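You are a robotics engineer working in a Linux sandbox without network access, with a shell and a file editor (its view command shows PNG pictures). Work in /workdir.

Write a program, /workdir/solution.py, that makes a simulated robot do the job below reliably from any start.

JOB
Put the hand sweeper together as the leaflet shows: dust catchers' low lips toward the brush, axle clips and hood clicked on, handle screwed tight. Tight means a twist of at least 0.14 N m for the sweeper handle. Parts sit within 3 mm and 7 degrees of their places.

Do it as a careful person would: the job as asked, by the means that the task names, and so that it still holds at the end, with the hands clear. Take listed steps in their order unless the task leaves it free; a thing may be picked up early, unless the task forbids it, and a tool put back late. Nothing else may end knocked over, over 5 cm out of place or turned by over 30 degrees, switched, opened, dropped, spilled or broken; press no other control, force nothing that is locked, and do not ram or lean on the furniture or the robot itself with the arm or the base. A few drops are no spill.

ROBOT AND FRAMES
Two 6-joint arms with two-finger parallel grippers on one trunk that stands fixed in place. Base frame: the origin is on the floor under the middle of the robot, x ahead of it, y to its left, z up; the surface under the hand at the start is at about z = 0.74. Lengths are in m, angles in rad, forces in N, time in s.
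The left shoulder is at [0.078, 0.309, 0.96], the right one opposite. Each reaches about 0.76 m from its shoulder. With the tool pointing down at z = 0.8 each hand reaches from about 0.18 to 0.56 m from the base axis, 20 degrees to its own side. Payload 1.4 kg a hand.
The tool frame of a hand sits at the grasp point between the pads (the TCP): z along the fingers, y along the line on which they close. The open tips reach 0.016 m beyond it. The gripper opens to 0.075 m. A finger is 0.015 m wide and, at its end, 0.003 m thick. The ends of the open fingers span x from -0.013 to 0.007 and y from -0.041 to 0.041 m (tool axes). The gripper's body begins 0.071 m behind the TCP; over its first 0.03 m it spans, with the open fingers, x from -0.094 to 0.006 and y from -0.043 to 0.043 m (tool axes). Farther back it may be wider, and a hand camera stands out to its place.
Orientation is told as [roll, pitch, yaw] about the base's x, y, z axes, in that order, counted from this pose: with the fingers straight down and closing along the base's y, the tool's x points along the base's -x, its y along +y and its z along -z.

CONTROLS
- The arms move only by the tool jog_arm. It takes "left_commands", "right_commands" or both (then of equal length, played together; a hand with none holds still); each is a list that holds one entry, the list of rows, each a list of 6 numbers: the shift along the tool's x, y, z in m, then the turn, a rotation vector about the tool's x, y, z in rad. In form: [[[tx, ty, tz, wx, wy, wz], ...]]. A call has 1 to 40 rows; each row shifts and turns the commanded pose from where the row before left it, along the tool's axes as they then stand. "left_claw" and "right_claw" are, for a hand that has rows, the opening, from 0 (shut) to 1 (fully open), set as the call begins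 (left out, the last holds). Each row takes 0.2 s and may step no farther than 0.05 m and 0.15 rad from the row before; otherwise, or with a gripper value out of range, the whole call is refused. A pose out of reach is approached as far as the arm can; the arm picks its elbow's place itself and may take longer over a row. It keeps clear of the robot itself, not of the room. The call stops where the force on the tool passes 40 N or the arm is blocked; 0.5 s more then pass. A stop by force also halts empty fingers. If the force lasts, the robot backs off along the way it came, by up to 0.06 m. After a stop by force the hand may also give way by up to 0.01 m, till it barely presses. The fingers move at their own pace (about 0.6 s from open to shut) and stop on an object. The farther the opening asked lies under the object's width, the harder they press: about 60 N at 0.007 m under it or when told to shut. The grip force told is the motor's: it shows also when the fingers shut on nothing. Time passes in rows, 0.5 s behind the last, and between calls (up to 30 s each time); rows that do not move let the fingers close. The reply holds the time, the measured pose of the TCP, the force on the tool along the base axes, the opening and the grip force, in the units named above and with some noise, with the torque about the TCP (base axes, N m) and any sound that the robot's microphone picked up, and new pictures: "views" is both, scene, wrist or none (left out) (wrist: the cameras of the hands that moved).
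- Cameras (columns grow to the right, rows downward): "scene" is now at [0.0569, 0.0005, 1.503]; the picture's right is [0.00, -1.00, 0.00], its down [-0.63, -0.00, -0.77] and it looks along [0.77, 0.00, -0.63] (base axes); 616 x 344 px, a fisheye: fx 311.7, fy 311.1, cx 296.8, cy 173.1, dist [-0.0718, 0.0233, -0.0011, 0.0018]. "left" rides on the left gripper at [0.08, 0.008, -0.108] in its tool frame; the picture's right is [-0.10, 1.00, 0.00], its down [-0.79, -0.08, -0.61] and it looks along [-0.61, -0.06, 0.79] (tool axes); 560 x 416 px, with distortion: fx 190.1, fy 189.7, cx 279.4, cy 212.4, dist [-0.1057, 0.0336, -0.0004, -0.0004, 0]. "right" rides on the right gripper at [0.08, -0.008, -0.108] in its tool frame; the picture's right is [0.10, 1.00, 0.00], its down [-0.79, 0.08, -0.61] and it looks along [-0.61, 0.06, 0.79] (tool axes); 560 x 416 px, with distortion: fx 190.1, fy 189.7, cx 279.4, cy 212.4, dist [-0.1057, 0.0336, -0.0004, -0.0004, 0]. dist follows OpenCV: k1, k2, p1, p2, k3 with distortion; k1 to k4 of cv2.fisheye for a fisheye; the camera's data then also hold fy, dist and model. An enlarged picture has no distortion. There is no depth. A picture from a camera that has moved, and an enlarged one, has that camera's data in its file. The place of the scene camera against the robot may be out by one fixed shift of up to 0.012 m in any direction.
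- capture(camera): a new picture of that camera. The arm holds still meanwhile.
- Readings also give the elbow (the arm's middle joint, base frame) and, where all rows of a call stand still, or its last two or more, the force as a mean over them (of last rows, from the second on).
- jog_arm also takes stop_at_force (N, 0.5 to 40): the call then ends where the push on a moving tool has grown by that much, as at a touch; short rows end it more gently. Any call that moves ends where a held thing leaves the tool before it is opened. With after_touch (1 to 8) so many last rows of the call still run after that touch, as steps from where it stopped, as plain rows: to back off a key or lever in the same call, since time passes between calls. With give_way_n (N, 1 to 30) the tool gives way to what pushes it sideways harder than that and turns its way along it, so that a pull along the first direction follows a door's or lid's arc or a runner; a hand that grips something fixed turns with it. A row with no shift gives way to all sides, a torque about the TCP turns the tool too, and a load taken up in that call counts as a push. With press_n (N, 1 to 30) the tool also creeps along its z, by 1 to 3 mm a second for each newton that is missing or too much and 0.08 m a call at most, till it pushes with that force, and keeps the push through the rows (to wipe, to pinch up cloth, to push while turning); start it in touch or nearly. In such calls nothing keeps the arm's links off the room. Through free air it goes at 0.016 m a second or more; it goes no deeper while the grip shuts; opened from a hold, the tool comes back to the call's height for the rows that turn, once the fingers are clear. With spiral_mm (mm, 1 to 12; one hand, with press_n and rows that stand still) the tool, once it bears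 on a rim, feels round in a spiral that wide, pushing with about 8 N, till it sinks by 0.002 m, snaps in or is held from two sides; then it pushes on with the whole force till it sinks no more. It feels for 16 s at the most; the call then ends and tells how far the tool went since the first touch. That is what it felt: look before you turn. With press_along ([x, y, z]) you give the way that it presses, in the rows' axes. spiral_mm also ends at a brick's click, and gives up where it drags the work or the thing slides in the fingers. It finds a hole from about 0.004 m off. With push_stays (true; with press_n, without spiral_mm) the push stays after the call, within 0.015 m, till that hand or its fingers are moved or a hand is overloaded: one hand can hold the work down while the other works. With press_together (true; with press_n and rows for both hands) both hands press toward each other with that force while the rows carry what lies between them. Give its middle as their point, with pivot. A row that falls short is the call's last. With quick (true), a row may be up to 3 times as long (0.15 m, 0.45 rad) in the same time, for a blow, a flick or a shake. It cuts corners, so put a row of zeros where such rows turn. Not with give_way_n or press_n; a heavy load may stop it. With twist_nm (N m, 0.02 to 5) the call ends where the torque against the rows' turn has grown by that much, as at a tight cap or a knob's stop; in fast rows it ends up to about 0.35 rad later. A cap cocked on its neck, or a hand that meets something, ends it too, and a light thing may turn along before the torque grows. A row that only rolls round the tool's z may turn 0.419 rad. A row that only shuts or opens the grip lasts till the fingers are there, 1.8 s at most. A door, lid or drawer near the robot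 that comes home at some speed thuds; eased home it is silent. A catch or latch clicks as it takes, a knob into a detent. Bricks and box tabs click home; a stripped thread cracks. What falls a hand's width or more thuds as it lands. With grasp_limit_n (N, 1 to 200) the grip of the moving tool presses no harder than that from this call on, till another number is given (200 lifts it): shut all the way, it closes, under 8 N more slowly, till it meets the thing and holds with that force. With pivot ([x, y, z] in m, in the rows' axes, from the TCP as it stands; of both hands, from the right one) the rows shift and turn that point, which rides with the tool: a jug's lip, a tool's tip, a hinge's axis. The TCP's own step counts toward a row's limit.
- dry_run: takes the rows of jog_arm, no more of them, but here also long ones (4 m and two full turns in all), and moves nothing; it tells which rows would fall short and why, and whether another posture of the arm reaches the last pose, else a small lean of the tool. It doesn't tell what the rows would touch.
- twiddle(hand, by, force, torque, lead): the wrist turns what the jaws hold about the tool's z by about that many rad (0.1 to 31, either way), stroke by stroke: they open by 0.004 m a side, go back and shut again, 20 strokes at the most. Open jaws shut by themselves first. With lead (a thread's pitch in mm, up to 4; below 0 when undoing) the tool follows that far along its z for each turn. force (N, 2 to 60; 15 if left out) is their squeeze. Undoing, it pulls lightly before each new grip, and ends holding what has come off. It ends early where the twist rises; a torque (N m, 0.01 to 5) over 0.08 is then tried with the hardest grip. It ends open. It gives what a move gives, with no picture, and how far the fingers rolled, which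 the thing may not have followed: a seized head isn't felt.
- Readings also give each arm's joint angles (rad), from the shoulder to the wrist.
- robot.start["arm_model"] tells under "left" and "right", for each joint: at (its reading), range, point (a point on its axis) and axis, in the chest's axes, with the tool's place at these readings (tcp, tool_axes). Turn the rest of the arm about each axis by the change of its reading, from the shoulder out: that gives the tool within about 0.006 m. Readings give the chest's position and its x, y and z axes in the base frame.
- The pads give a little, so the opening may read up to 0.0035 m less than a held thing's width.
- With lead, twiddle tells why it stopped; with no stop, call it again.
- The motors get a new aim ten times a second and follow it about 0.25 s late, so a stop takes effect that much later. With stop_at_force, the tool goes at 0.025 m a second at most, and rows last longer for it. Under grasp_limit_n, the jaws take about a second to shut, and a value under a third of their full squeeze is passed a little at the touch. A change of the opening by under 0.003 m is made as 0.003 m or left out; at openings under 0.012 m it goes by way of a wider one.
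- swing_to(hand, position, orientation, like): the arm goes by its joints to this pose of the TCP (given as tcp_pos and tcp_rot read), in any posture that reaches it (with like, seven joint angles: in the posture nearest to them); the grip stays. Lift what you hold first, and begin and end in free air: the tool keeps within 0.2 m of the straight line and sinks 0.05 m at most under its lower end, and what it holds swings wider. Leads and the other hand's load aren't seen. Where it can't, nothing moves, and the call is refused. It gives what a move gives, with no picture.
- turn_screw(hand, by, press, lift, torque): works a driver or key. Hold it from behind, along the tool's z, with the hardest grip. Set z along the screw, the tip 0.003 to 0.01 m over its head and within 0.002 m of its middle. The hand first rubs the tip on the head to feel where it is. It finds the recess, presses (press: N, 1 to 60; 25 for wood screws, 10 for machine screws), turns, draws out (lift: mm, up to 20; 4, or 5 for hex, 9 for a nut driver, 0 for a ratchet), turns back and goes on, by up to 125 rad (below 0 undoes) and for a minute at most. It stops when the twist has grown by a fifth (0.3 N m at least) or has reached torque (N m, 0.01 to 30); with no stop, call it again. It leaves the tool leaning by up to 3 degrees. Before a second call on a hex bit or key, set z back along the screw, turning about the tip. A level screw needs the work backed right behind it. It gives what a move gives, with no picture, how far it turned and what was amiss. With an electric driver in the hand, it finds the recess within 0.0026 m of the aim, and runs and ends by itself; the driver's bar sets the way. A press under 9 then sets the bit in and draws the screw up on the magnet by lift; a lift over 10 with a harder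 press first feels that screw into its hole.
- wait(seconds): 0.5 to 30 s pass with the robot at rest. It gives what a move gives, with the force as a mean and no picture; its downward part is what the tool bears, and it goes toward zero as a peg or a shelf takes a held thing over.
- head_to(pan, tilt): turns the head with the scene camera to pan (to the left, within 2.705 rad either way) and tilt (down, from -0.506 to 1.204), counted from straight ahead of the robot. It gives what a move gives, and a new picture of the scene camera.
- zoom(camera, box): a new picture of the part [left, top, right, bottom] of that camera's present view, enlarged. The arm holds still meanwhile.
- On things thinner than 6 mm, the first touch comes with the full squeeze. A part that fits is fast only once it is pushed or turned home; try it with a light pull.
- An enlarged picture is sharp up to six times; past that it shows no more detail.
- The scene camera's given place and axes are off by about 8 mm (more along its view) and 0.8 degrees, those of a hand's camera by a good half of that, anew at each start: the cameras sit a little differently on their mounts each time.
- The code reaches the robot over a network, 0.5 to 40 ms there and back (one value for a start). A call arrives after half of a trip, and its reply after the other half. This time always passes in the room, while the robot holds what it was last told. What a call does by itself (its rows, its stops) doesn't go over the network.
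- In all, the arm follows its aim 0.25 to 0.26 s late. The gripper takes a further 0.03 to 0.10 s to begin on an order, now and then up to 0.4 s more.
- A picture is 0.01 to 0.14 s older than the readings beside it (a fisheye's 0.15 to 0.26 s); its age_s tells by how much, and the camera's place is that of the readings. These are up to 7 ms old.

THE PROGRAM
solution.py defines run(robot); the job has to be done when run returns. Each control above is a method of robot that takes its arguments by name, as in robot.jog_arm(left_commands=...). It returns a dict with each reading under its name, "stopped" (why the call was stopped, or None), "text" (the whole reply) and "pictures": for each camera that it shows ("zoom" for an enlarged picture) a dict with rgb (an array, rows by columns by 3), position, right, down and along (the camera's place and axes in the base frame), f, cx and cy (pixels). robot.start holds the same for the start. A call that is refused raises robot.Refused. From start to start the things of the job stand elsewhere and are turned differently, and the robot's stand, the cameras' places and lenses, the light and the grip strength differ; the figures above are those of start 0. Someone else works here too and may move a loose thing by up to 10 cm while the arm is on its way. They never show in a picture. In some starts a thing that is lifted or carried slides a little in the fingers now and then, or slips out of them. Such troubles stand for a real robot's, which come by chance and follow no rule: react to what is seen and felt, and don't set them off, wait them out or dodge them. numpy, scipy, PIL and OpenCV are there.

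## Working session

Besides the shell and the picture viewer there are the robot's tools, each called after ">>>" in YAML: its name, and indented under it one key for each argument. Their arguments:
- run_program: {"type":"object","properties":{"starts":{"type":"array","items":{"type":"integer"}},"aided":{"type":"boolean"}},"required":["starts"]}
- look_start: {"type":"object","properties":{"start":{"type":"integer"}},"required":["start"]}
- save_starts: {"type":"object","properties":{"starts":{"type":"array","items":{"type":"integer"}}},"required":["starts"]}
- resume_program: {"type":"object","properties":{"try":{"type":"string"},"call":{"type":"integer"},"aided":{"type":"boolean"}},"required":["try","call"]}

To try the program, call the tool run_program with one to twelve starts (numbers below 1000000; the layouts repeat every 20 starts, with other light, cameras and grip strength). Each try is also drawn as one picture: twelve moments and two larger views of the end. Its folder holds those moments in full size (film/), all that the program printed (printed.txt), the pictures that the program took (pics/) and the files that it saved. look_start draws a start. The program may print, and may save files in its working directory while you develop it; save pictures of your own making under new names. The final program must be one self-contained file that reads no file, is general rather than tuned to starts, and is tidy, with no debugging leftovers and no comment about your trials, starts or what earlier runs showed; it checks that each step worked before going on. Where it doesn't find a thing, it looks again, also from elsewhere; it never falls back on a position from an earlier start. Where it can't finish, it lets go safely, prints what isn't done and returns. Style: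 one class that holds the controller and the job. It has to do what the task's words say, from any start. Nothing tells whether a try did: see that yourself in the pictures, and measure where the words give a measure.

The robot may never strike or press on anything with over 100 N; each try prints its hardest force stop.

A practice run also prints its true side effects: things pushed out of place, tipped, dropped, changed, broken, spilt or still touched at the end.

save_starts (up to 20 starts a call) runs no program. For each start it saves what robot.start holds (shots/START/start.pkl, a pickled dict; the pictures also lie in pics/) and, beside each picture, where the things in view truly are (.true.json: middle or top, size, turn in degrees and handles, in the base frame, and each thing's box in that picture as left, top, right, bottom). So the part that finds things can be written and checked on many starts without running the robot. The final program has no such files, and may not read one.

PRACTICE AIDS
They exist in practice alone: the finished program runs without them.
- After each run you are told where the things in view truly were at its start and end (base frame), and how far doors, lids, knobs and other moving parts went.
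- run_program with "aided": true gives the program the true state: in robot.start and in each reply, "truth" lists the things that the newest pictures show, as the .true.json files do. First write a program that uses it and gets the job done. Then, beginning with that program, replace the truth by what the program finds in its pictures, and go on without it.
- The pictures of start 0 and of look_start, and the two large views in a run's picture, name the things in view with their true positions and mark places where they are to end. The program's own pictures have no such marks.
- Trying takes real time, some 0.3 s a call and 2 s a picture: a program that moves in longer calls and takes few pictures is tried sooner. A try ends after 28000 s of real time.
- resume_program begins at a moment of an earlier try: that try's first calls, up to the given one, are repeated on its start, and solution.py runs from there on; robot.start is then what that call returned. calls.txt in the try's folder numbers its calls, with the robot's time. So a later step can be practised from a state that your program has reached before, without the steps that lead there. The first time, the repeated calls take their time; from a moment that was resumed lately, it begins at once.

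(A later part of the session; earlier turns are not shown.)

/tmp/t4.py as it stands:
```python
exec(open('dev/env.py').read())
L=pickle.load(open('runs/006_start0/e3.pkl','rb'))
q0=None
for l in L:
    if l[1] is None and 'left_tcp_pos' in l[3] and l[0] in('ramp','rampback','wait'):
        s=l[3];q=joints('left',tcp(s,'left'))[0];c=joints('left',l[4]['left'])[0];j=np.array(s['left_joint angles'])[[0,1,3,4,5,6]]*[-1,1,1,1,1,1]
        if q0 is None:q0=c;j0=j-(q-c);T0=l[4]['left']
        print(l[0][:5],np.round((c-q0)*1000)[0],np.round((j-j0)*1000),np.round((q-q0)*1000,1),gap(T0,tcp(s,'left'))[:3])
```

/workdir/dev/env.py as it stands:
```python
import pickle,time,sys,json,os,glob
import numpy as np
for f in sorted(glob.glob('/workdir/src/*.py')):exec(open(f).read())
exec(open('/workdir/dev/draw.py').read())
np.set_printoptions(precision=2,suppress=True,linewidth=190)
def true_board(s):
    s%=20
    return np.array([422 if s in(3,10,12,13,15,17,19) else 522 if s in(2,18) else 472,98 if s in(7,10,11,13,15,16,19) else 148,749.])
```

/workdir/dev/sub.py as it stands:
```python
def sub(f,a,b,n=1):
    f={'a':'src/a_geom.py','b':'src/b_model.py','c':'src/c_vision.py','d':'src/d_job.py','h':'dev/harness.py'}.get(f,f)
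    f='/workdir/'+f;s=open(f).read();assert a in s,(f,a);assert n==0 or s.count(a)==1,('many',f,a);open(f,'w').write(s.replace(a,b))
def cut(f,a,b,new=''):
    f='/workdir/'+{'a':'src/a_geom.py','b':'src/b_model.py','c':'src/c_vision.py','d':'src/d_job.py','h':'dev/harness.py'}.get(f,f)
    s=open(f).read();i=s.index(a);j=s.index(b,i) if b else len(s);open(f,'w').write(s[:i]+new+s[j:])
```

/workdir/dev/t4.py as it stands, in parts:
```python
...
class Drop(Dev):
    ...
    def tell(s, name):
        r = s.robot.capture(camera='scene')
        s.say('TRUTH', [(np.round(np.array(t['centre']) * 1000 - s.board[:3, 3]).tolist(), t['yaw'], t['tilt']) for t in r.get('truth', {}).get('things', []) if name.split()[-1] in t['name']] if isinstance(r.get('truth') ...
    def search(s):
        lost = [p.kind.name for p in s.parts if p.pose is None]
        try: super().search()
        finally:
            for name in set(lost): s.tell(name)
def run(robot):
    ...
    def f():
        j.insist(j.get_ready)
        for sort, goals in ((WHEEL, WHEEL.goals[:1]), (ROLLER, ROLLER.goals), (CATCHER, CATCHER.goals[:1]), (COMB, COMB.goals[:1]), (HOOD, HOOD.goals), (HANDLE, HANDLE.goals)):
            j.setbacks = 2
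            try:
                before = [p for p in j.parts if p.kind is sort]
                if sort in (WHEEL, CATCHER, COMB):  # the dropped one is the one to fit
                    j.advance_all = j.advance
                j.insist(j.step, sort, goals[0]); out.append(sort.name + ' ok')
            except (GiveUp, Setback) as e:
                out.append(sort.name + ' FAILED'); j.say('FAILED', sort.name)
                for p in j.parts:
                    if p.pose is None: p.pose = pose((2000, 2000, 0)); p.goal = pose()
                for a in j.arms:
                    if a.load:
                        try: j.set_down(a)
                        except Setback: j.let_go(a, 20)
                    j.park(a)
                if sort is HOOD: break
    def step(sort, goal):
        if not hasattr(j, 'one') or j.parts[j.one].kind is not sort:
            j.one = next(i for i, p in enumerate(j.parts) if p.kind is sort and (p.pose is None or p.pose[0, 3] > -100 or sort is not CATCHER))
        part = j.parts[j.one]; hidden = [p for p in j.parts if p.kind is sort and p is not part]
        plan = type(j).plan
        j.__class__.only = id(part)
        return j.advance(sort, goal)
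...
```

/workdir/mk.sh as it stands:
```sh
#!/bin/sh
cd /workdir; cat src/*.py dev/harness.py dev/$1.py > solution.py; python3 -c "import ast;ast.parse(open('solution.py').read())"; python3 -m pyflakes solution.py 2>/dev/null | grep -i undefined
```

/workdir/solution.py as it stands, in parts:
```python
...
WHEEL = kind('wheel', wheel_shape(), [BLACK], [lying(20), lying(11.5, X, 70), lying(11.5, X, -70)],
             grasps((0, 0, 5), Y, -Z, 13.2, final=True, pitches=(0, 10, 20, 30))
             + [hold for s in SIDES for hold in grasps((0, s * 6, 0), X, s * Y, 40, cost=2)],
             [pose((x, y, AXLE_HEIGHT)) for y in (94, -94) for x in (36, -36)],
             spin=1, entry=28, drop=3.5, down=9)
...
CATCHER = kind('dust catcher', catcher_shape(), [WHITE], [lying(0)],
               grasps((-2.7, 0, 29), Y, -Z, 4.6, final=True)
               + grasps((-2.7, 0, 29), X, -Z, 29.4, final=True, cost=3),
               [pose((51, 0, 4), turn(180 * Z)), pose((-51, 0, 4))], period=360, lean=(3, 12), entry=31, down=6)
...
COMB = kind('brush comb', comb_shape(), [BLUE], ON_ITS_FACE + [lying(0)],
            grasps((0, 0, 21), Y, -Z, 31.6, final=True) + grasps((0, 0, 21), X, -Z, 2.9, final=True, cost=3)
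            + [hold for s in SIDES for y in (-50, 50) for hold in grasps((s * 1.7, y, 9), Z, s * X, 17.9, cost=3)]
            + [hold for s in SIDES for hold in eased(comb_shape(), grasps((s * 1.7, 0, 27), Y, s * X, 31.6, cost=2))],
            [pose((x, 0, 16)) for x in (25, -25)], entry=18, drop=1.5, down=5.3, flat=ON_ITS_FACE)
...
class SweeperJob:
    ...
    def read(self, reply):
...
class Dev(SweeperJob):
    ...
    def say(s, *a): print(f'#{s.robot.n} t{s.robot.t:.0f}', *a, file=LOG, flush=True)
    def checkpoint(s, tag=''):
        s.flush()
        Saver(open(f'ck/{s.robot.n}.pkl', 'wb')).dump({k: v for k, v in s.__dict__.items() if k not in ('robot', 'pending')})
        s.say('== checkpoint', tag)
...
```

>>> run_program:
  starts: [80,82,83,85,87,90,91,93,94,96,98,99]
  aided: true

```text
start 80: the program ran to its end; ended at 70 s after 23 calls; force stops 0; side effects: none; picture: runs/048_start80/film.png
truly, at the start (base frame, m): brush roller middle [0.352, -0.117, 0.769], turned 0.0 degrees; sweeper wheel middle [0.361, 0.238, 0.769], turned 0.0 degrees; sweeper wheel middle [0.362, 0.178, 0.769], turned 0.0 degrees; sweeper wheel middle [0.362, 0.118, 0.769], turned 0.0 degrees; sweeper wheel middle [0.362, 0.058, 0.769], turned 0.0 degrees; brush comb middle [0.417, -0.117, 0.769], turned -90.0 degrees; brush comb middle [0.457, -0.117, 0.769], turned -90.0 degrees; dust catcher middle [0.331, 0.354, 0.772], turned 84.0 degrees; dust catcher middle [0.422, 0.423, 0.772], turned -90.0 degrees; axle clip middle [0.538, -0.096, 0.753], turned -118.0 degrees; axle clip middle [0.604, -0.041, 0.753], turned 2.0 degrees; sweeper hood middle [0.544, 0.423, 0.777], turned -90.0 degrees; sweeper handle middle [0.597, -0.217, 0.82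], turned -90.0 degrees; sweeper work board middle [0.472, 0.148, 0.756], turned -90.0 degrees; sweeper frame middle [0.512, 0.148, 0.766], turned -90.0 degrees
truly, at the end (base frame, m): brush roller middle [0.352, -0.117, 0.769], turned 0.0 degrees; sweeper wheel middle [0.362, 0.238, 0.769], turned 0.0 degrees; sweeper wheel middle [0.362, 0.178, 0.769], turned 0.0 degrees; sweeper wheel middle [0.362, 0.118, 0.769], turned 0.0 degrees; sweeper wheel middle [0.362, 0.058, 0.769], turned 0.0 degrees; brush comb middle [0.417, -0.117, 0.769], turned -90.0 degrees; brush comb middle [0.457, -0.117, 0.769], turned -90.0 degrees; dust catcher middle [0.331, 0.354, 0.772], turned 84.0 degrees; dust catcher middle [0.422, 0.423, 0.772], turned -90.0 degrees; axle clip middle [0.538, -0.096, 0.753], turned -118.0 degrees; axle clip middle [0.604, -0.041, 0.753], turned 2.0 degrees; sweeper hood middle [0.544, 0.423, 0.777], turned -90.0 degrees; sweeper handle middle [0.597, -0.217, 0.82], turned -90.0 degrees; sweeper work board middle [0.472, 0.148, 0.756], turned -90.0 degrees; sweeper frame middle [0.512, 0.148, 0.766], turned -90.0 degrees; staff t-shirt middle [0.768, 0.255, 0.786], its own corners (two of the hem, then the upper outer ends) [[0.671, 0.296, 0.742], [0.702, 0.279, 0.741], [0.671, 0.215, 0.771], [0.673, 0.229, 0.744]], the middle of its top edge [0.827, 0.233, 0.819], 12% lying open
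CRASH _pickle.PicklingError: Can't pickle <class '<run_path>.Drop'>: import of module '<run_path>' failed
[]

start 82: the program ran to its end; ended at 69 s after 25 calls; force stops 0; side effects: none; picture: runs/048_start82/film.png
truly, at the start (base frame, m): brush roller middle [0.402, -0.117, 0.769], turned 0.0 degrees; sweeper wheel middle [0.412, 0.238, 0.769], turned 0.0 degrees; sweeper wheel middle [0.412, 0.178, 0.769], turned 0.0 degrees; sweeper wheel middle [0.412, 0.118, 0.769], turned 0.0 degrees; sweeper wheel middle [0.412, 0.058, 0.769], turned 0.0 degrees; brush comb middle [0.467, -0.117, 0.769], turned -90.0 degrees; brush comb middle [0.507, -0.117, 0.769], turned -90.0 degrees; dust catcher middle [0.4, 0.423, 0.772], turned -90.0 degrees; dust catcher middle [0.472, 0.423, 0.772], turned -90.0 degrees; axle clip middle [0.566, -0.064, 0.759], turned -24.0 degrees; axle clip middle [0.661, -0.092, 0.753], turned -168.0 degrees; sweeper hood middle [0.594, 0.423, 0.777], turned -90.0 degrees; sweeper handle middle [0.647, -0.217, 0.82], turned -90.0 degrees
truly, at the end (base frame, m): brush roller middle [0.402, -0.117, 0.769], turned 0.0 degrees; sweeper wheel middle [0.412, 0.237, 0.769], turned 0.0 degrees; sweeper wheel middle [0.412, 0.178, 0.769], turned 0.0 degrees; sweeper wheel middle [0.412, 0.118, 0.769], turned 0.0 degrees; sweeper wheel middle [0.412, 0.058, 0.769], turned 0.0 degrees; brush comb middle [0.467, -0.117, 0.769], turned -90.0 degrees; brush comb middle [0.507, -0.117, 0.769], turned -90.0 degrees; dust catcher middle [0.4, 0.423, 0.772], turned -90.0 degrees; dust catcher middle [0.472, 0.423, 0.772], turned -90.0 degrees; axle clip middle [0.566, -0.064, 0.759], turned -24.0 degrees; axle clip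 middle [0.661, -0.092, 0.753], turned -168.0 degrees; sweeper hood middle [0.594, 0.423, 0.777], turned -90.0 degrees; sweeper handle middle [0.647, -0.217, 0.82], turned -90.0 degrees; sweeper work board middle [0.522, 0.148, 0.756], turned -90.0 degrees; sweeper frame middle [0.562, 0.148, 0.766], turned -90.0 degrees; staff t-shirt middle [0.819, 0.254, 0.786], its own corners (two of the hem, then the upper outer ends) [[0.721, 0.296, 0.742], [0.752, 0.278, 0.741], [0.721, 0.215, 0.771], [0.723, 0.228, 0.744]], the middle of its top edge [0.877, 0.233, 0.819], 12% lying open
CRASH _pickle.PicklingError: Can't pickle <class '<run_path>.Drop'>: import of module '<run_path>' failed
[]

start 83: the program ran to its end; ended at 69 s after 23 calls; force stops 0; side effects: none; picture: runs/048_start83/film.png
truly, at the start (base frame, m): brush roller middle [0.302, -0.117, 0.769], turned 0.0 degrees; sweeper wheel middle [0.312, 0.238, 0.769], turned 0.0 degrees; sweeper wheel middle [0.312, 0.178, 0.769], turned 0.0 degrees; sweeper wheel middle [0.312, 0.118, 0.769], turned 0.0 degrees; sweeper wheel middle [0.312, 0.058, 0.769], turned 0.0 degrees; brush comb middle [0.367, -0.117, 0.769], turned -90.0 degrees; brush comb middle [0.407, -0.117, 0.769], turned -90.0 degrees; dust catcher middle [0.3, 0.423, 0.772], turned -90.0 degrees; dust catcher middle [0.372, 0.423, 0.772], turned -90.0 degrees; axle clip middle [0.565, 0.071, 0.753], turned 176.0 degrees; axle clip middle [0.557, -0.122, 0.753], turned 26.0 degrees; sweeper hood middle [0.494, 0.423, 0.777], turned -90.0 degrees; sweeper handle middle [0.547, -0.217, 0.82], turned -90.0 degrees; sweeper work board middle [0.422, 0.148, 0.756], turned -90.0 degrees; sweeper frame middle [0.462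, 0.148, 0.766], turned -90.0 degrees; hand sweeper leaflet middle [0.726, -0.119, 0.873], turned -90.0 degrees
truly, at the end (base frame, m): brush roller middle [0.302, -0.117, 0.769], turned 0.0 degrees; sweeper wheel middle [0.308, 0.244, 0.783], turned -50.0 degrees; sweeper wheel middle [0.312, 0.178, 0.769], turned 0.0 degrees; sweeper wheel middle [0.312, 0.118, 0.769], turned 0.0 degrees; sweeper wheel middle [0.312, 0.058, 0.769], turned 0.0 degrees; brush comb middle [0.367, -0.117, 0.769], turned -90.0 degrees; brush comb middle [0.407, -0.117, 0.769], turned -90.0 degrees; dust catcher middle [0.3, 0.423, 0.772], turned -90.0 degrees; dust catcher middle [0.372, 0.423, 0.772], turned -90.0 degrees; axle clip middle [0.565, 0.071, 0.753], turned 176.0 degrees; axle clip middle [0.557, -0.122, 0.753], turned 26.0 degrees; sweeper hood middle [0.494, 0.423, 0.777], turned -90.0 degrees; sweeper handle middle [0.547, -0.217, 0.82], turned -90.0 degrees; sweeper work board middle [0.422, 0.148, 0.756], turned -90.0 degrees; sweeper frame middle [0.462, 0.148, 0.766], turned -90.0 degrees; staff t-shirt middle [0.719, 0.254, 0.786], its own corners (two of the hem, then the upper outer ends) [[0.621, 0.296, 0.742], [0.652, 0.278, 0.741], [0.621, 0.215, 0.771], [0.623, 0.228, 0.744]], the middle of its top edge [0.777, 0.233, 0.819], 12% lying open
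CRASH _pickle.PicklingError: Can't pickle <class '<run_path>.Drop'>: import of module '<run_path>' failed
[]

start 85: the program ran to its end; ended at 72 s after 26 calls; force stops 0; side effects: none; picture: runs/048_start85/film.png
truly, at the start (base frame, m): brush roller middle [0.352, -0.117, 0.769], turned 0.0 degrees; sweeper wheel middle [0.362, 0.238, 0.769], turned 0.0 degrees; sweeper wheel middle [0.362, 0.178, 0.769], turned 0.0 degrees; sweeper wheel middle [0.362, 0.118, 0.769], turned 0.0 degrees; sweeper wheel middle [0.362, 0.058, 0.769], turned 0.0 degrees; brush comb middle [0.417, -0.117, 0.769], turned -90.0 degrees; brush comb middle [0.457, -0.117, 0.769], turned -90.0 degrees; dust catcher middle [0.324, 0.412, 0.772], turned 116.0 degrees; dust catcher middle [0.422, 0.423, 0.772], turned -90.0 degrees; axle clip middle [0.535, -0.104, 0.753], turned -131.0 degrees; axle clip middle [0.445, -0.002, 0.753], turned 95.0 degrees; sweeper hood middle [0.544, 0.423, 0.777], turned -90.0 degrees; sweeper handle middle [0.597, -0.217, 0.82], turned -90.0 degrees; sweeper work board middle [0.472, 0.148, 0.756], turned -90.0 degrees; sweeper frame middle [0.512, 0.148, 0.766], turned -90.0 degrees
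truly, at the end (base frame, m): brush roller middle [0.352, -0.117, 0.769], turned 0.0 degrees; sweeper wheel middle [0.362, 0.239, 0.769], turned 0.0 degrees; sweeper wheel middle [0.362, 0.178, 0.769], turned 0.0 degrees; sweeper wheel middle [0.362, 0.118, 0.769], turned 0.0 degrees; sweeper wheel middle [0.362, 0.058, 0.769], turned 0.0 degrees; brush comb middle [0.417, -0.117, 0.769], turned -90.0 degrees; brush comb middle [0.457, -0.117, 0.769], turned -90.0 degrees; dust catcher middle [0.324, 0.412, 0.772], turned 116.0 degrees; dust catcher middle [0.422, 0.423, 0.772], turned -90.0 degrees; axle clip middle [0.535, -0.104, 0.753], turned -131.0 degrees; axle clip middle [0.445, -0.002, 0.753], turned 95.0 degrees; sweeper hood middle [0.544, 0.423, 0.777], turned -90.0 degrees; sweeper handle middle [0.597, -0.217, 0.82], turned -90.0 degrees; sweeper work board middle [0.472, 0.148, 0.756], turned -90.0 degrees; sweeper frame middle [0.512, 0.148, 0.766], turned -90.0 degrees; staff t-shirt middle [0.769, 0.254, 0.786], its own corners (two of the hem, then the upper outer ends) [[0.671, 0.296, 0.742], [0.702, 0.278, 0.741], [0.671, 0.215, 0.771], [0.673, 0.228, 0.744]], the middle of its top edge [0.827, 0.233, 0.819], 12% lying open
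CRASH _pickle.PicklingError: Can't pickle <class '<run_path>.Drop'>: import of module '<run_path>' failed
[]

start 87: the program ran to its end; ended at 70 s after 23 calls; force stops 0; side effects: none; picture: runs/048_start87/film.png
truly, at the start (base frame, m): brush roller middle [0.352, -0.167, 0.769], turned 0.0 degrees; sweeper wheel middle [0.362, 0.188, 0.769], turned 0.0 degrees; sweeper wheel middle [0.362, 0.128, 0.769], turned 0.0 degrees; sweeper wheel middle [0.362, 0.068, 0.769], turned 0.0 degrees; sweeper wheel middle [0.362, 0.008, 0.769], turned 0.0 degrees; brush comb middle [0.417, -0.167, 0.769], turned -90.0 degrees; brush comb middle [0.457, -0.167, 0.769], turned -90.0 degrees; dust catcher middle [0.332, 0.329, 0.772], turned -103.0 degrees; dust catcher middle [0.422, 0.373, 0.772], turned -90.0 degrees; axle clip middle [0.507, -0.147, 0.768], turned 0.0 degrees; axle clip middle [0.582, -0.153, 0.753], turned 46.0 degrees; sweeper hood middle [0.544, 0.373, 0.777], turned -90.0 degrees; sweeper handle middle [0.597, -0.267, 0.82], turned -90.0 degrees; sweeper work board middle [0.472, 0.098, 0.756], turned -90.0 degrees; sweeper frame middle [0.512, 0.098, 0.766], turned -90.0 degrees
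truly, at the end (base frame, m): brush roller middle [0.352, -0.167, 0.769], turned 0.0 degrees; sweeper wheel middle [0.362, 0.188, 0.769], turned -178.0 degrees; sweeper wheel middle [0.362, 0.128, 0.769], turned 0.0 degrees; sweeper wheel middle [0.362, 0.068, 0.769], turned 0.0 degrees; sweeper wheel middle [0.362, 0.008, 0.769], turned 0.0 degrees; brush comb middle [0.417, -0.167, 0.769], turned -90.0 degrees; brush comb middle [0.457, -0.167, 0.769], turned -90.0 degrees; dust catcher middle [0.332, 0.329, 0.772], turned -103.0 degrees; dust catcher middle [0.422, 0.373, 0.772], turned -90.0 degrees; axle clip middle [0.507, -0.147, 0.768], turned 0.0 degrees; axle clip middle [0.582, -0.153, 0.753], turned 46.0 degrees; sweeper hood middle [0.544, 0.373, 0.777], turned -90.0 degrees; sweeper handle middle [0.597, -0.267, 0.82], turned -90.0 degrees; sweeper work board middle [0.472, 0.098, 0.756], turned -90.0 degrees; sweeper frame middle [0.512, 0.098, 0.766], turned -90.0 degrees; staff t-shirt middle [0.769, 0.204, 0.786], its own corners (two of the hem, then the upper outer ends) [[0.671, 0.246, 0.742], [0.702, 0.228, 0.741], [0.671, 0.165, 0.771], [0.673, 0.178, 0.744]], the middle of its top edge [0.827, 0.183, 0.819], 12% lying open
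CRASH _pickle.PicklingError: Can't pickle <class '<run_path>.Drop'>: import of module '<run_path>' failed
[]

start 90: the program ran to its end; ended at 69 s after 25 calls; force stops 0; side effects: none; picture: runs/048_start90/film.png
truly, at the start (base frame, m): brush roller middle [0.302, -0.167, 0.769], turned 0.0 degrees; sweeper wheel middle [0.312, 0.188, 0.769], turned 0.0 degrees; sweeper wheel middle [0.312, 0.128, 0.769], turned 0.0 degrees; sweeper wheel middle [0.312, 0.068, 0.769], turned 0.0 degrees; sweeper wheel middle [0.312, 0.008, 0.769], turned 0.0 degrees; brush comb middle [0.367, -0.167, 0.769], turned -90.0 degrees; brush comb middle [0.407, -0.167, 0.769], turned -90.0 degrees; dust catcher middle [0.3, 0.373, 0.772], turned -90.0 degrees; dust catcher middle [0.372, 0.373, 0.772], turned -90.0 degrees; axle clip middle [0.457, -0.147, 0.768], turned 0.0 degrees; axle clip middle [0.434, -0.042, 0.753], turned 89.0 degrees; sweeper hood middle [0.494, 0.373, 0.777], turned -90.0 degrees; sweeper handle middle [0.547, -0.267, 0.82], turned -90.0 degrees; sweeper work board middle [0.422, 0.098, 0.756], turned -90.0 degrees; sweeper frame middle [0.462, 0.098, 0.766], turned -90.0 degrees
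truly, at the end (base frame, m): brush roller middle [0.302, -0.167, 0.769], turned 0.0 degrees; sweeper wheel middle [0.312, 0.188, 0.769], turned 0.0 degrees; sweeper wheel middle [0.312, 0.128, 0.769], turned 0.0 degrees; sweeper wheel middle [0.312, 0.068, 0.769], turned 0.0 degrees; sweeper wheel middle [0.312, 0.008, 0.769], turned 0.0 degrees; brush comb middle [0.367, -0.167, 0.769], turned -90.0 degrees; brush comb middle [0.407, -0.167, 0.769], turned -90.0 degrees; dust catcher middle [0.3, 0.373, 0.772], turned -90.0 degrees; dust catcher middle [0.372, 0.373, 0.772], turned -90.0 degrees; axle clip middle [0.457, -0.147, 0.768], turned 0.0 degrees; axle clip middle [0.434, -0.042, 0.753], turned 89.0 degrees; sweeper hood middle [0.494, 0.373, 0.777], turned -90.0 degrees; sweeper handle middle [0.547, -0.267, 0.82], turned -90.0 degrees; sweeper work board middle [0.422, 0.098, 0.756], turned -90.0 degrees; sweeper frame middle [0.462, 0.098, 0.766], turned -90.0 degrees; staff t-shirt middle [0.719, 0.204, 0.786], its own corners (two of the hem, then the upper outer ends) [[0.621, 0.246, 0.742], [0.652, 0.228, 0.741], [0.621, 0.165, 0.771], [0.623, 0.178, 0.744]], the middle of its top edge [0.777, 0.183, 0.819], 12% lying open
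CRASH _pickle.PicklingError: Can't pickle <class '<run_path>.Drop'>: import of module '<run_path>' failed
[]

start 91: the program ran to its end; ended at 69 s after 25 calls; force stops 0; side effects: none; picture: runs/048_start91/film.png
truly, at the start (base frame, m): brush roller middle [0.352, -0.167, 0.769], turned 0.0 degrees; sweeper wheel middle [0.362, 0.188, 0.769], turned 0.0 degrees; sweeper wheel middle [0.362, 0.128, 0.769], turned 0.0 degrees; sweeper wheel middle [0.362, 0.068, 0.769], turned 0.0 degrees; sweeper wheel middle [0.362, 0.008, 0.769], turned 0.0 degrees; brush comb middle [0.417, -0.167, 0.769], turned -90.0 degrees; brush comb middle [0.457, -0.167, 0.769], turned -90.0 degrees; dust catcher middle [0.35, 0.373, 0.772], turned -90.0 degrees; dust catcher middle [0.422, 0.373, 0.772], turned -90.0 degrees; axle clip middle [0.507, -0.147, 0.768], turned 0.0 degrees; axle clip middle [0.548, -0.049, 0.753], turned -97.0 degrees; sweeper hood middle [0.547, 0.443, 0.777], turned 94.0 degrees; sweeper handle middle [0.597, -0.267, 0.82], turned -90.0 degrees; sweeper work board middle [0.472, 0.098, 0.756], turned -90.0 degrees; sweeper frame middle [0.512, 0.098, 0.766], turned -90.0 degrees
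truly, at the end (base frame, m): brush roller middle [0.352, -0.167, 0.769], turned 0.0 degrees; sweeper wheel middle [0.362, 0.187, 0.769], turned 0.0 degrees; sweeper wheel middle [0.362, 0.128, 0.769], turned 0.0 degrees; sweeper wheel middle [0.362, 0.068, 0.769], turned 0.0 degrees; sweeper wheel middle [0.362, 0.008, 0.769], turned 0.0 degrees; brush comb middle [0.417, -0.167, 0.769], turned -90.0 degrees; brush comb middle [0.457, -0.167, 0.769], turned -90.0 degrees; dust catcher middle [0.35, 0.373, 0.772], turned -90.0 degrees; dust catcher middle [0.422, 0.373, 0.772], turned -90.0 degrees; axle clip middle [0.507, -0.147, 0.768], turned 0.0 degrees; axle clip middle [0.548, -0.049, 0.753], turned -97.0 degrees; sweeper hood middle [0.547, 0.443, 0.777], turned 94.0 degrees; sweeper handle middle [0.597, -0.267, 0.82], turned -90.0 degrees; sweeper work board middle [0.472, 0.098, 0.756], turned -90.0 degrees; sweeper frame middle [0.512, 0.098, 0.766], turned -90.0 degrees; staff t-shirt middle [0.769, 0.204, 0.786], its own corners (two of the hem, then the upper outer ends) [[0.671, 0.246, 0.742], [0.702, 0.228, 0.741], [0.671, 0.165, 0.771], [0.673, 0.178, 0.744]], the middle of its top edge [0.827, 0.183, 0.819], 12% lying open
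CRASH _pickle.PicklingError: Can't pickle <class '<run_path>.Drop'>: import of module '<run_path>' failed
[]

start 93: the program ran to its end; ended at 72 s after 27 calls; force stops 0; side effects: none; picture: runs/048_start93/film.png
truly, at the start (base frame, m): brush roller middle [0.302, -0.167, 0.769], turned 0.0 degrees; sweeper wheel middle [0.312, 0.188, 0.769], turned 0.0 degrees; sweeper wheel middle [0.312, 0.128, 0.769], turned 0.0 degrees; sweeper wheel middle [0.312, 0.068, 0.769], turned 0.0 degrees; sweeper wheel middle [0.312, 0.008, 0.769], turned 0.0 degrees; brush comb middle [0.367, -0.167, 0.769], turned -90.0 degrees; brush comb middle [0.407, -0.167, 0.769], turned -90.0 degrees; dust catcher middle [0.293, 0.391, 0.772], turned 83.0 degrees; dust catcher middle [0.372, 0.373, 0.772], turned -90.0 degrees; axle clip middle [0.457, -0.147, 0.768], turned 0.0 degrees; axle clip middle [0.541, -0.124, 0.753], turned -160.0 degrees; sweeper hood middle [0.537, 0.445, 0.775], turned -81.0 degrees; sweeper handle middle [0.547, -0.267, 0.82], turned -90.0 degrees; sweeper work board middle [0.422, 0.098, 0.756], turned -90.0 degrees; sweeper frame middle [0.462, 0.098, 0.766], turned -90.0 degrees; hand sweeper leaflet middle [0.72, -0.172, 0.873], turned -89.0 degrees
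truly, at the end (base frame, m): brush roller middle [0.302, -0.167, 0.769], turned 0.0 degrees; sweeper wheel middle [0.312, 0.188, 0.769], turned 0.0 degrees; sweeper wheel middle [0.312, 0.128, 0.769], turned 0.0 degrees; sweeper wheel middle [0.312, 0.068, 0.769], turned 0.0 degrees; sweeper wheel middle [0.312, 0.008, 0.769], turned 0.0 degrees; brush comb middle [0.367, -0.167, 0.769], turned -90.0 degrees; brush comb middle [0.407, -0.167, 0.769], turned -90.0 degrees; dust catcher middle [0.293, 0.391, 0.772], turned 83.0 degrees; dust catcher middle [0.372, 0.373, 0.772], turned -90.0 degrees; axle clip middle [0.457, -0.147, 0.768], turned 0.0 degrees; axle clip middle [0.541, -0.124, 0.753], turned -160.0 degrees; sweeper hood middle [0.537, 0.445, 0.775], turned -81.0 degrees; sweeper handle middle [0.547, -0.267, 0.82], turned -90.0 degrees; sweeper work board middle [0.422, 0.098, 0.756], turned -90.0 degrees; sweeper frame middle [0.462, 0.098, 0.766], turned -90.0 degrees; staff t-shirt middle [0.719, 0.204, 0.786], its own corners (two of the hem, then the upper outer ends) [[0.621, 0.246, 0.742], [0.652, 0.228, 0.741], [0.621, 0.165, 0.771], [0.623, 0.178, 0.744]], the middle of its top edge [0.777, 0.183, 0.819], 12% lying open
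CRASH _pickle.PicklingError: Can't pickle <class '<run_path>.Drop'>: import of module '<run_path>' failed
[]

start 94: the program ran to its end; ended at 71 s after 23 calls; force stops 0; side effects: none; picture: runs/048_start94/film.png
truly, at the start (base frame, m): brush roller middle [0.352, -0.117, 0.769], turned 0.0 degrees; sweeper wheel middle [0.362, 0.238, 0.769], turned 0.0 degrees; sweeper wheel middle [0.362, 0.178, 0.769], turned 0.0 degrees; sweeper wheel middle [0.362, 0.118, 0.769], turned 0.0 degrees; sweeper wheel middle [0.362, 0.058, 0.769], turned 0.0 degrees; brush comb middle [0.417, -0.117, 0.769], turned -90.0 degrees; brush comb middle [0.457, -0.117, 0.769], turned -90.0 degrees; dust catcher middle [0.323, 0.364, 0.772], turned 69.0 degrees; dust catcher middle [0.422, 0.423, 0.772], turned -90.0 degrees; axle clip middle [0.525, -0.048, 0.759], turned 17.0 degrees; axle clip middle [0.615, -0.058, 0.753], turned 2.0 degrees; sweeper hood middle [0.542, 0.484, 0.777], turned 88.0 degrees; sweeper handle middle [0.597, -0.217, 0.82], turned -90.0 degrees; sweeper work board middle [0.472, 0.148, 0.756], turned -90.0 degrees; sweeper frame middle [0.512, 0.148, 0.766], turned -90.0 degrees
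truly, at the end (base frame, m): brush roller middle [0.352, -0.117, 0.769], turned 0.0 degrees; sweeper wheel middle [0.362, 0.238, 0.769], turned 0.0 degrees; sweeper wheel middle [0.362, 0.178, 0.769], turned 0.0 degrees; sweeper wheel middle [0.362, 0.118, 0.769], turned 0.0 degrees; sweeper wheel middle [0.362, 0.058, 0.769], turned 0.0 degrees; brush comb middle [0.417, -0.117, 0.769], turned -90.0 degrees; brush comb middle [0.457, -0.117, 0.769], turned -90.0 degrees; dust catcher middle [0.323, 0.364, 0.772], turned 69.0 degrees; dust catcher middle [0.422, 0.423, 0.772], turned -90.0 degrees; axle clip middle [0.525, -0.048, 0.759], turned 17.0 degrees; axle clip middle [0.615, -0.058, 0.753], turned 2.0 degrees; sweeper hood middle [0.542, 0.484, 0.777], turned 88.0 degrees; sweeper handle middle [0.597, -0.217, 0.82], turned -90.0 degrees; sweeper work board middle [0.472, 0.148, 0.756], turned -90.0 degrees; sweeper frame middle [0.512, 0.148, 0.766], turned -90.0 degrees; staff t-shirt middle [0.769, 0.254, 0.786], its own corners (two of the hem, then the upper outer ends) [[0.671, 0.296, 0.742], [0.702, 0.278, 0.741], [0.671, 0.215, 0.771], [0.673, 0.228, 0.744]], the middle of its top edge [0.827, 0.233, 0.819], 12% lying open
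CRASH _pickle.PicklingError: Can't pickle <class '<run_path>.Drop'>: import of module '<run_path>' failed
[]

start 96: the program ran to its end; ended at 70 s after 25 calls; force stops 0; side effects: none; picture: runs/048_start96/film.png
truly, at the start (base frame, m): brush roller middle [0.352, -0.167, 0.769], turned 0.0 degrees; sweeper wheel middle [0.362, 0.188, 0.769], turned 0.0 degrees; sweeper wheel middle [0.362, 0.128, 0.769], turned 0.0 degrees; sweeper wheel middle [0.362, 0.068, 0.769], turned 0.0 degrees; sweeper wheel middle [0.362, 0.008, 0.769], turned 0.0 degrees; brush comb middle [0.417, -0.167, 0.769], turned -90.0 degrees; brush comb middle [0.457, -0.167, 0.769], turned -90.0 degrees; dust catcher middle [0.35, 0.373, 0.772], turned -90.0 degrees; dust catcher middle [0.422, 0.373, 0.772], turned -90.0 degrees; axle clip middle [0.482, -0.042, 0.753], turned -89.0 degrees; axle clip middle [0.541, -0.134, 0.753], turned -60.0 degrees; sweeper hood middle [0.587, 0.429, 0.777], turned 16.0 degrees; sweeper handle middle [0.597, -0.267, 0.82], turned -90.0 degrees; sweeper work board middle [0.472, 0.098, 0.756], turned -90.0 degrees; sweeper frame middle [0.512, 0.098, 0.766], turned -90.0 degrees
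truly, at the end (base frame, m): brush roller middle [0.352, -0.167, 0.769], turned 0.0 degrees; sweeper wheel middle [0.362, 0.189, 0.769], turned 0.0 degrees; sweeper wheel middle [0.362, 0.128, 0.769], turned 0.0 degrees; sweeper wheel middle [0.362, 0.068, 0.769], turned 0.0 degrees; sweeper wheel middle [0.362, 0.008, 0.769], turned 0.0 degrees; brush comb middle [0.417, -0.167, 0.769], turned -90.0 degrees; brush comb middle [0.457, -0.167, 0.769], turned -90.0 degrees; dust catcher middle [0.35, 0.373, 0.772], turned -90.0 degrees; dust catcher middle [0.422, 0.373, 0.772], turned -90.0 degrees; axle clip middle [0.482, -0.042, 0.753], turned -89.0 degrees; axle clip middle [0.541, -0.134, 0.753], turned -60.0 degrees; sweeper hood middle [0.587, 0.429, 0.777], turned 16.0 degrees; sweeper handle middle [0.597, -0.267, 0.82], turned -90.0 degrees; sweeper work board middle [0.472, 0.098, 0.756], turned -90.0 degrees; sweeper frame middle [0.512, 0.098, 0.766], turned -90.0 degrees; staff t-shirt middle [0.769, 0.204, 0.786], its own corners (two of the hem, then the upper outer ends) [[0.671, 0.246, 0.742], [0.702, 0.228, 0.741], [0.671, 0.165, 0.771], [0.673, 0.178, 0.744]], the middle of its top edge [0.827, 0.183, 0.819], 12% lying open
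CRASH _pickle.PicklingError: Can't pickle <class '<run_path>.Drop'>: import of module '<run_path>' failed
[]

start 98: the program ran to its end; ended at 68 s after 23 calls; force stops 0; side effects: none; picture: runs/048_start98/film.png
truly, at the start (base frame, m): brush roller middle [0.402, -0.117, 0.769], turned 0.0 degrees; sweeper wheel middle [0.411, 0.238, 0.769], turned 0.0 degrees; sweeper wheel middle [0.412, 0.178, 0.769], turned 0.0 degrees; sweeper wheel middle [0.412, 0.118, 0.769], turned 0.0 degrees; sweeper wheel middle [0.412, 0.058, 0.769], turned 0.0 degrees; brush comb middle [0.467, -0.117, 0.769], turned -90.0 degrees; brush comb middle [0.507, -0.117, 0.769], turned -90.0 degrees; dust catcher middle [0.374, 0.493, 0.772], turned -108.0 degrees; dust catcher middle [0.472, 0.423, 0.772], turned -90.0 degrees; axle clip middle [0.684, -0.043, 0.752], turned 8.0 degrees; axle clip middle [0.607, -0.097, 0.768], turned 0.0 degrees; sweeper hood middle [0.594, 0.423, 0.777], turned -90.0 degrees; sweeper handle middle [0.647, -0.217, 0.82], turned -90.0 degrees; sweeper work board middle [0.522, 0.148, 0.756], turned -90.0 degrees
truly, at the end (base frame, m): brush roller middle [0.402, -0.117, 0.769], turned 0.0 degrees; sweeper wheel middle [0.412, 0.238, 0.769], turned 0.0 degrees; sweeper wheel middle [0.412, 0.178, 0.769], turned 0.0 degrees; sweeper wheel middle [0.412, 0.118, 0.769], turned 0.0 degrees; sweeper wheel middle [0.412, 0.058, 0.769], turned 0.0 degrees; brush comb middle [0.467, -0.117, 0.769], turned -90.0 degrees; brush comb middle [0.507, -0.117, 0.769], turned -90.0 degrees; dust catcher middle [0.374, 0.493, 0.772], turned -108.0 degrees; dust catcher middle [0.472, 0.423, 0.772], turned -90.0 degrees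; axle clip middle [0.684, -0.043, 0.752], turned 9.0 degrees; axle clip middle [0.607, -0.097, 0.768], turned 0.0 degrees; sweeper hood middle [0.594, 0.423, 0.777], turned -90.0 degrees; sweeper handle middle [0.647, -0.217, 0.82], turned -90.0 degrees; sweeper work board middle [0.522, 0.148, 0.756], turned -90.0 degrees; sweeper frame middle [0.562, 0.148, 0.766], turned -90.0 degrees; staff t-shirt middle [0.818, 0.255, 0.786], its own corners (two of the hem, then the upper outer ends) [[0.721, 0.296, 0.742], [0.752, 0.279, 0.741], [0.721, 0.215, 0.771], [0.723, 0.229, 0.744]], the middle of its top edge [0.877, 0.233, 0.819], 12% lying open
CRASH _pickle.PicklingError: Can't pickle <class '<run_path>.Drop'>: import of module '<run_path>' failed
[]

start 99: the program ran to its end; ended at 67 s after 23 calls; force stops 0; side effects: none; picture: runs/048_start99/film.png
truly, at the start (base frame, m): brush roller middle [0.302, -0.167, 0.769], turned 0.0 degrees; sweeper wheel middle [0.311, 0.188, 0.769], turned 0.0 degrees; sweeper wheel middle [0.312, 0.128, 0.769], turned 0.0 degrees; sweeper wheel middle [0.312, 0.068, 0.769], turned 0.0 degrees; sweeper wheel middle [0.312, 0.008, 0.769], turned 0.0 degrees; brush comb middle [0.367, -0.167, 0.769], turned -90.0 degrees; brush comb middle [0.407, -0.167, 0.769], turned -90.0 degrees; dust catcher middle [0.3, 0.373, 0.772], turned -90.0 degrees; dust catcher middle [0.372, 0.373, 0.772], turned -90.0 degrees; axle clip middle [0.457, -0.147, 0.768], turned 0.0 degrees; axle clip middle [0.553, -0.166, 0.753], turned -148.0 degrees; sweeper hood middle [0.519, 0.411, 0.777], turned -83.0 degrees; sweeper handle middle [0.547, -0.267, 0.82], turned -90.0 degrees; sweeper work board middle [0.422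, 0.098, 0.756], turned -90.0 degrees; sweeper frame middle [0.462, 0.098, 0.766], turned -90.0 degrees
truly, at the end (base frame, m): brush roller middle [0.302, -0.167, 0.769], turned 0.0 degrees; sweeper wheel middle [0.312, 0.188, 0.769], turned 0.0 degrees; sweeper wheel middle [0.312, 0.128, 0.769], turned 0.0 degrees; sweeper wheel middle [0.312, 0.068, 0.769], turned 0.0 degrees; sweeper wheel middle [0.312, 0.008, 0.769], turned 0.0 degrees; brush comb middle [0.367, -0.167, 0.769], turned -90.0 degrees; brush comb middle [0.407, -0.167, 0.769], turned -90.0 degrees; dust catcher middle [0.3, 0.373, 0.772], turned -90.0 degrees; dust catcher middle [0.372, 0.373, 0.772], turned -90.0 degrees; axle clip middle [0.457, -0.147, 0.768], turned 0.0 degrees; axle clip middle [0.553, -0.166, 0.753], turned -148.0 degrees; sweeper hood middle [0.519, 0.411, 0.777], turned -83.0 degrees; sweeper handle middle [0.547, -0.267, 0.82], turned -90.0 degrees; sweeper work board middle [0.422, 0.098, 0.756], turned -90.0 degrees; sweeper frame middle [0.462, 0.098, 0.766], turned -90.0 degrees; staff t-shirt middle [0.718, 0.205, 0.786], its own corners (two of the hem, then the upper outer ends) [[0.621, 0.246, 0.742], [0.652, 0.229, 0.741], [0.621, 0.165, 0.771], [0.623, 0.179, 0.744]], the middle of its top edge [0.777, 0.183, 0.819], 12% lying open
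CRASH _pickle.PicklingError: Can't pickle <class '<run_path>.Drop'>: import of module '<run_path>' failed
[]
```

```bash
cd /workdir; rm -rf runs/048_*; python3 - <<'E'
exec(open('/workdir/dev/sub.py').read())
f='dev/t4.py'
sub(f,"""                before = [p for p in j.parts if p.kind is sort]
                if sort in (WHEEL, CATCHER, COMB):  # the dropped one is the one to fit
                    j.advance_all = j.advance
""","")
s=open(f).read();i=s.index("        r = s.robot.capture");k=s.index("    def search")
s=s[:i]+"""        t = s.robot.truth
        try: s.say('TRUTH', [(np.round(np.array(t['centre']) * 1000 - s.board[:3, 3]).tolist(), t['yaw'], t['tilt']) for t in (t['things'] if isinstance(t, dict) else t) if name.split()[-1] in t['name']])
        except Exception as e: s.say('TRUTH?', e)
"""+s[k:]
s=s.replace("        plan = type(j).plan\n","")
open(f,'w').write(s)
E
./mk.sh t4; cat > /tmp/m.py <<'E'
import os;os.chdir('/tmp');exec(open('/workdir/solution.py').read())
import glob
ck=sorted(glob.glob('/workdir/runs/047_start68/ck/*.pkl'),key=lambda f:int(os.path.basename(f)[:-4]))[0]
j=Drop(SimpleNamespace(start={},Refused=Exception),ck);j.dropped+=('a',);j.one=1;j.setbacks=2;j.checkpoint('x');j.tell('wheel');print('ok')
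E
python3 /tmp/m.py; tail -32 solution.py
```

```text
ok
        lost = [p.kind.name for p in s.parts if p.pose is None]
        try: super().search()
        finally:
            for name in set(lost): s.tell(name)
def run(robot):
    j = Drop(robot); out = []
    def f():
        j.insist(j.get_ready)
        for sort, goals in ((WHEEL, WHEEL.goals[:1]), (ROLLER, ROLLER.goals), (CATCHER, CATCHER.goals[:1]), (COMB, COMB.goals[:1]), (HOOD, HOOD.goals), (HANDLE, HANDLE.goals)):
            j.setbacks = 2
            try:
                j.insist(j.step, sort, goals[0]); out.append(sort.name + ' ok')
            except (GiveUp, Setback) as e:
                out.append(sort.name + ' FAILED'); j.say('FAILED', sort.name)
                for p in j.parts:
                    if p.pose is None: p.pose = pose((2000, 2000, 0)); p.goal = pose()
                for a in j.arms:
                    if a.load:
                        try: j.set_down(a)
                        except Setback: j.let_go(a, 20)
                    j.park(a)
                if sort is HOOD: break
    def step(sort, goal):
        if not hasattr(j, 'one') or j.parts[j.one].kind is not sort:
            j.one = next(i for i, p in enumerate(j.parts) if p.kind is sort and (p.pose is None or p.pose[0, 3] > -100 or sort is not CATCHER))
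        part = j.parts[j.one]; hidden = [p for p in j.parts if p.kind is sort and p is not part]
        j.__class__.only = id(part)
        return j.advance(sort, goal)
    _plan = Drop.plan
    Drop.plan = lambda s, part, goal: _plan(s, part, goal) if id(part) == Drop.only else None
    Drop.step = lambda s, sort, goal: step(sort, goal)
    j.guarded(f); print(out)
```

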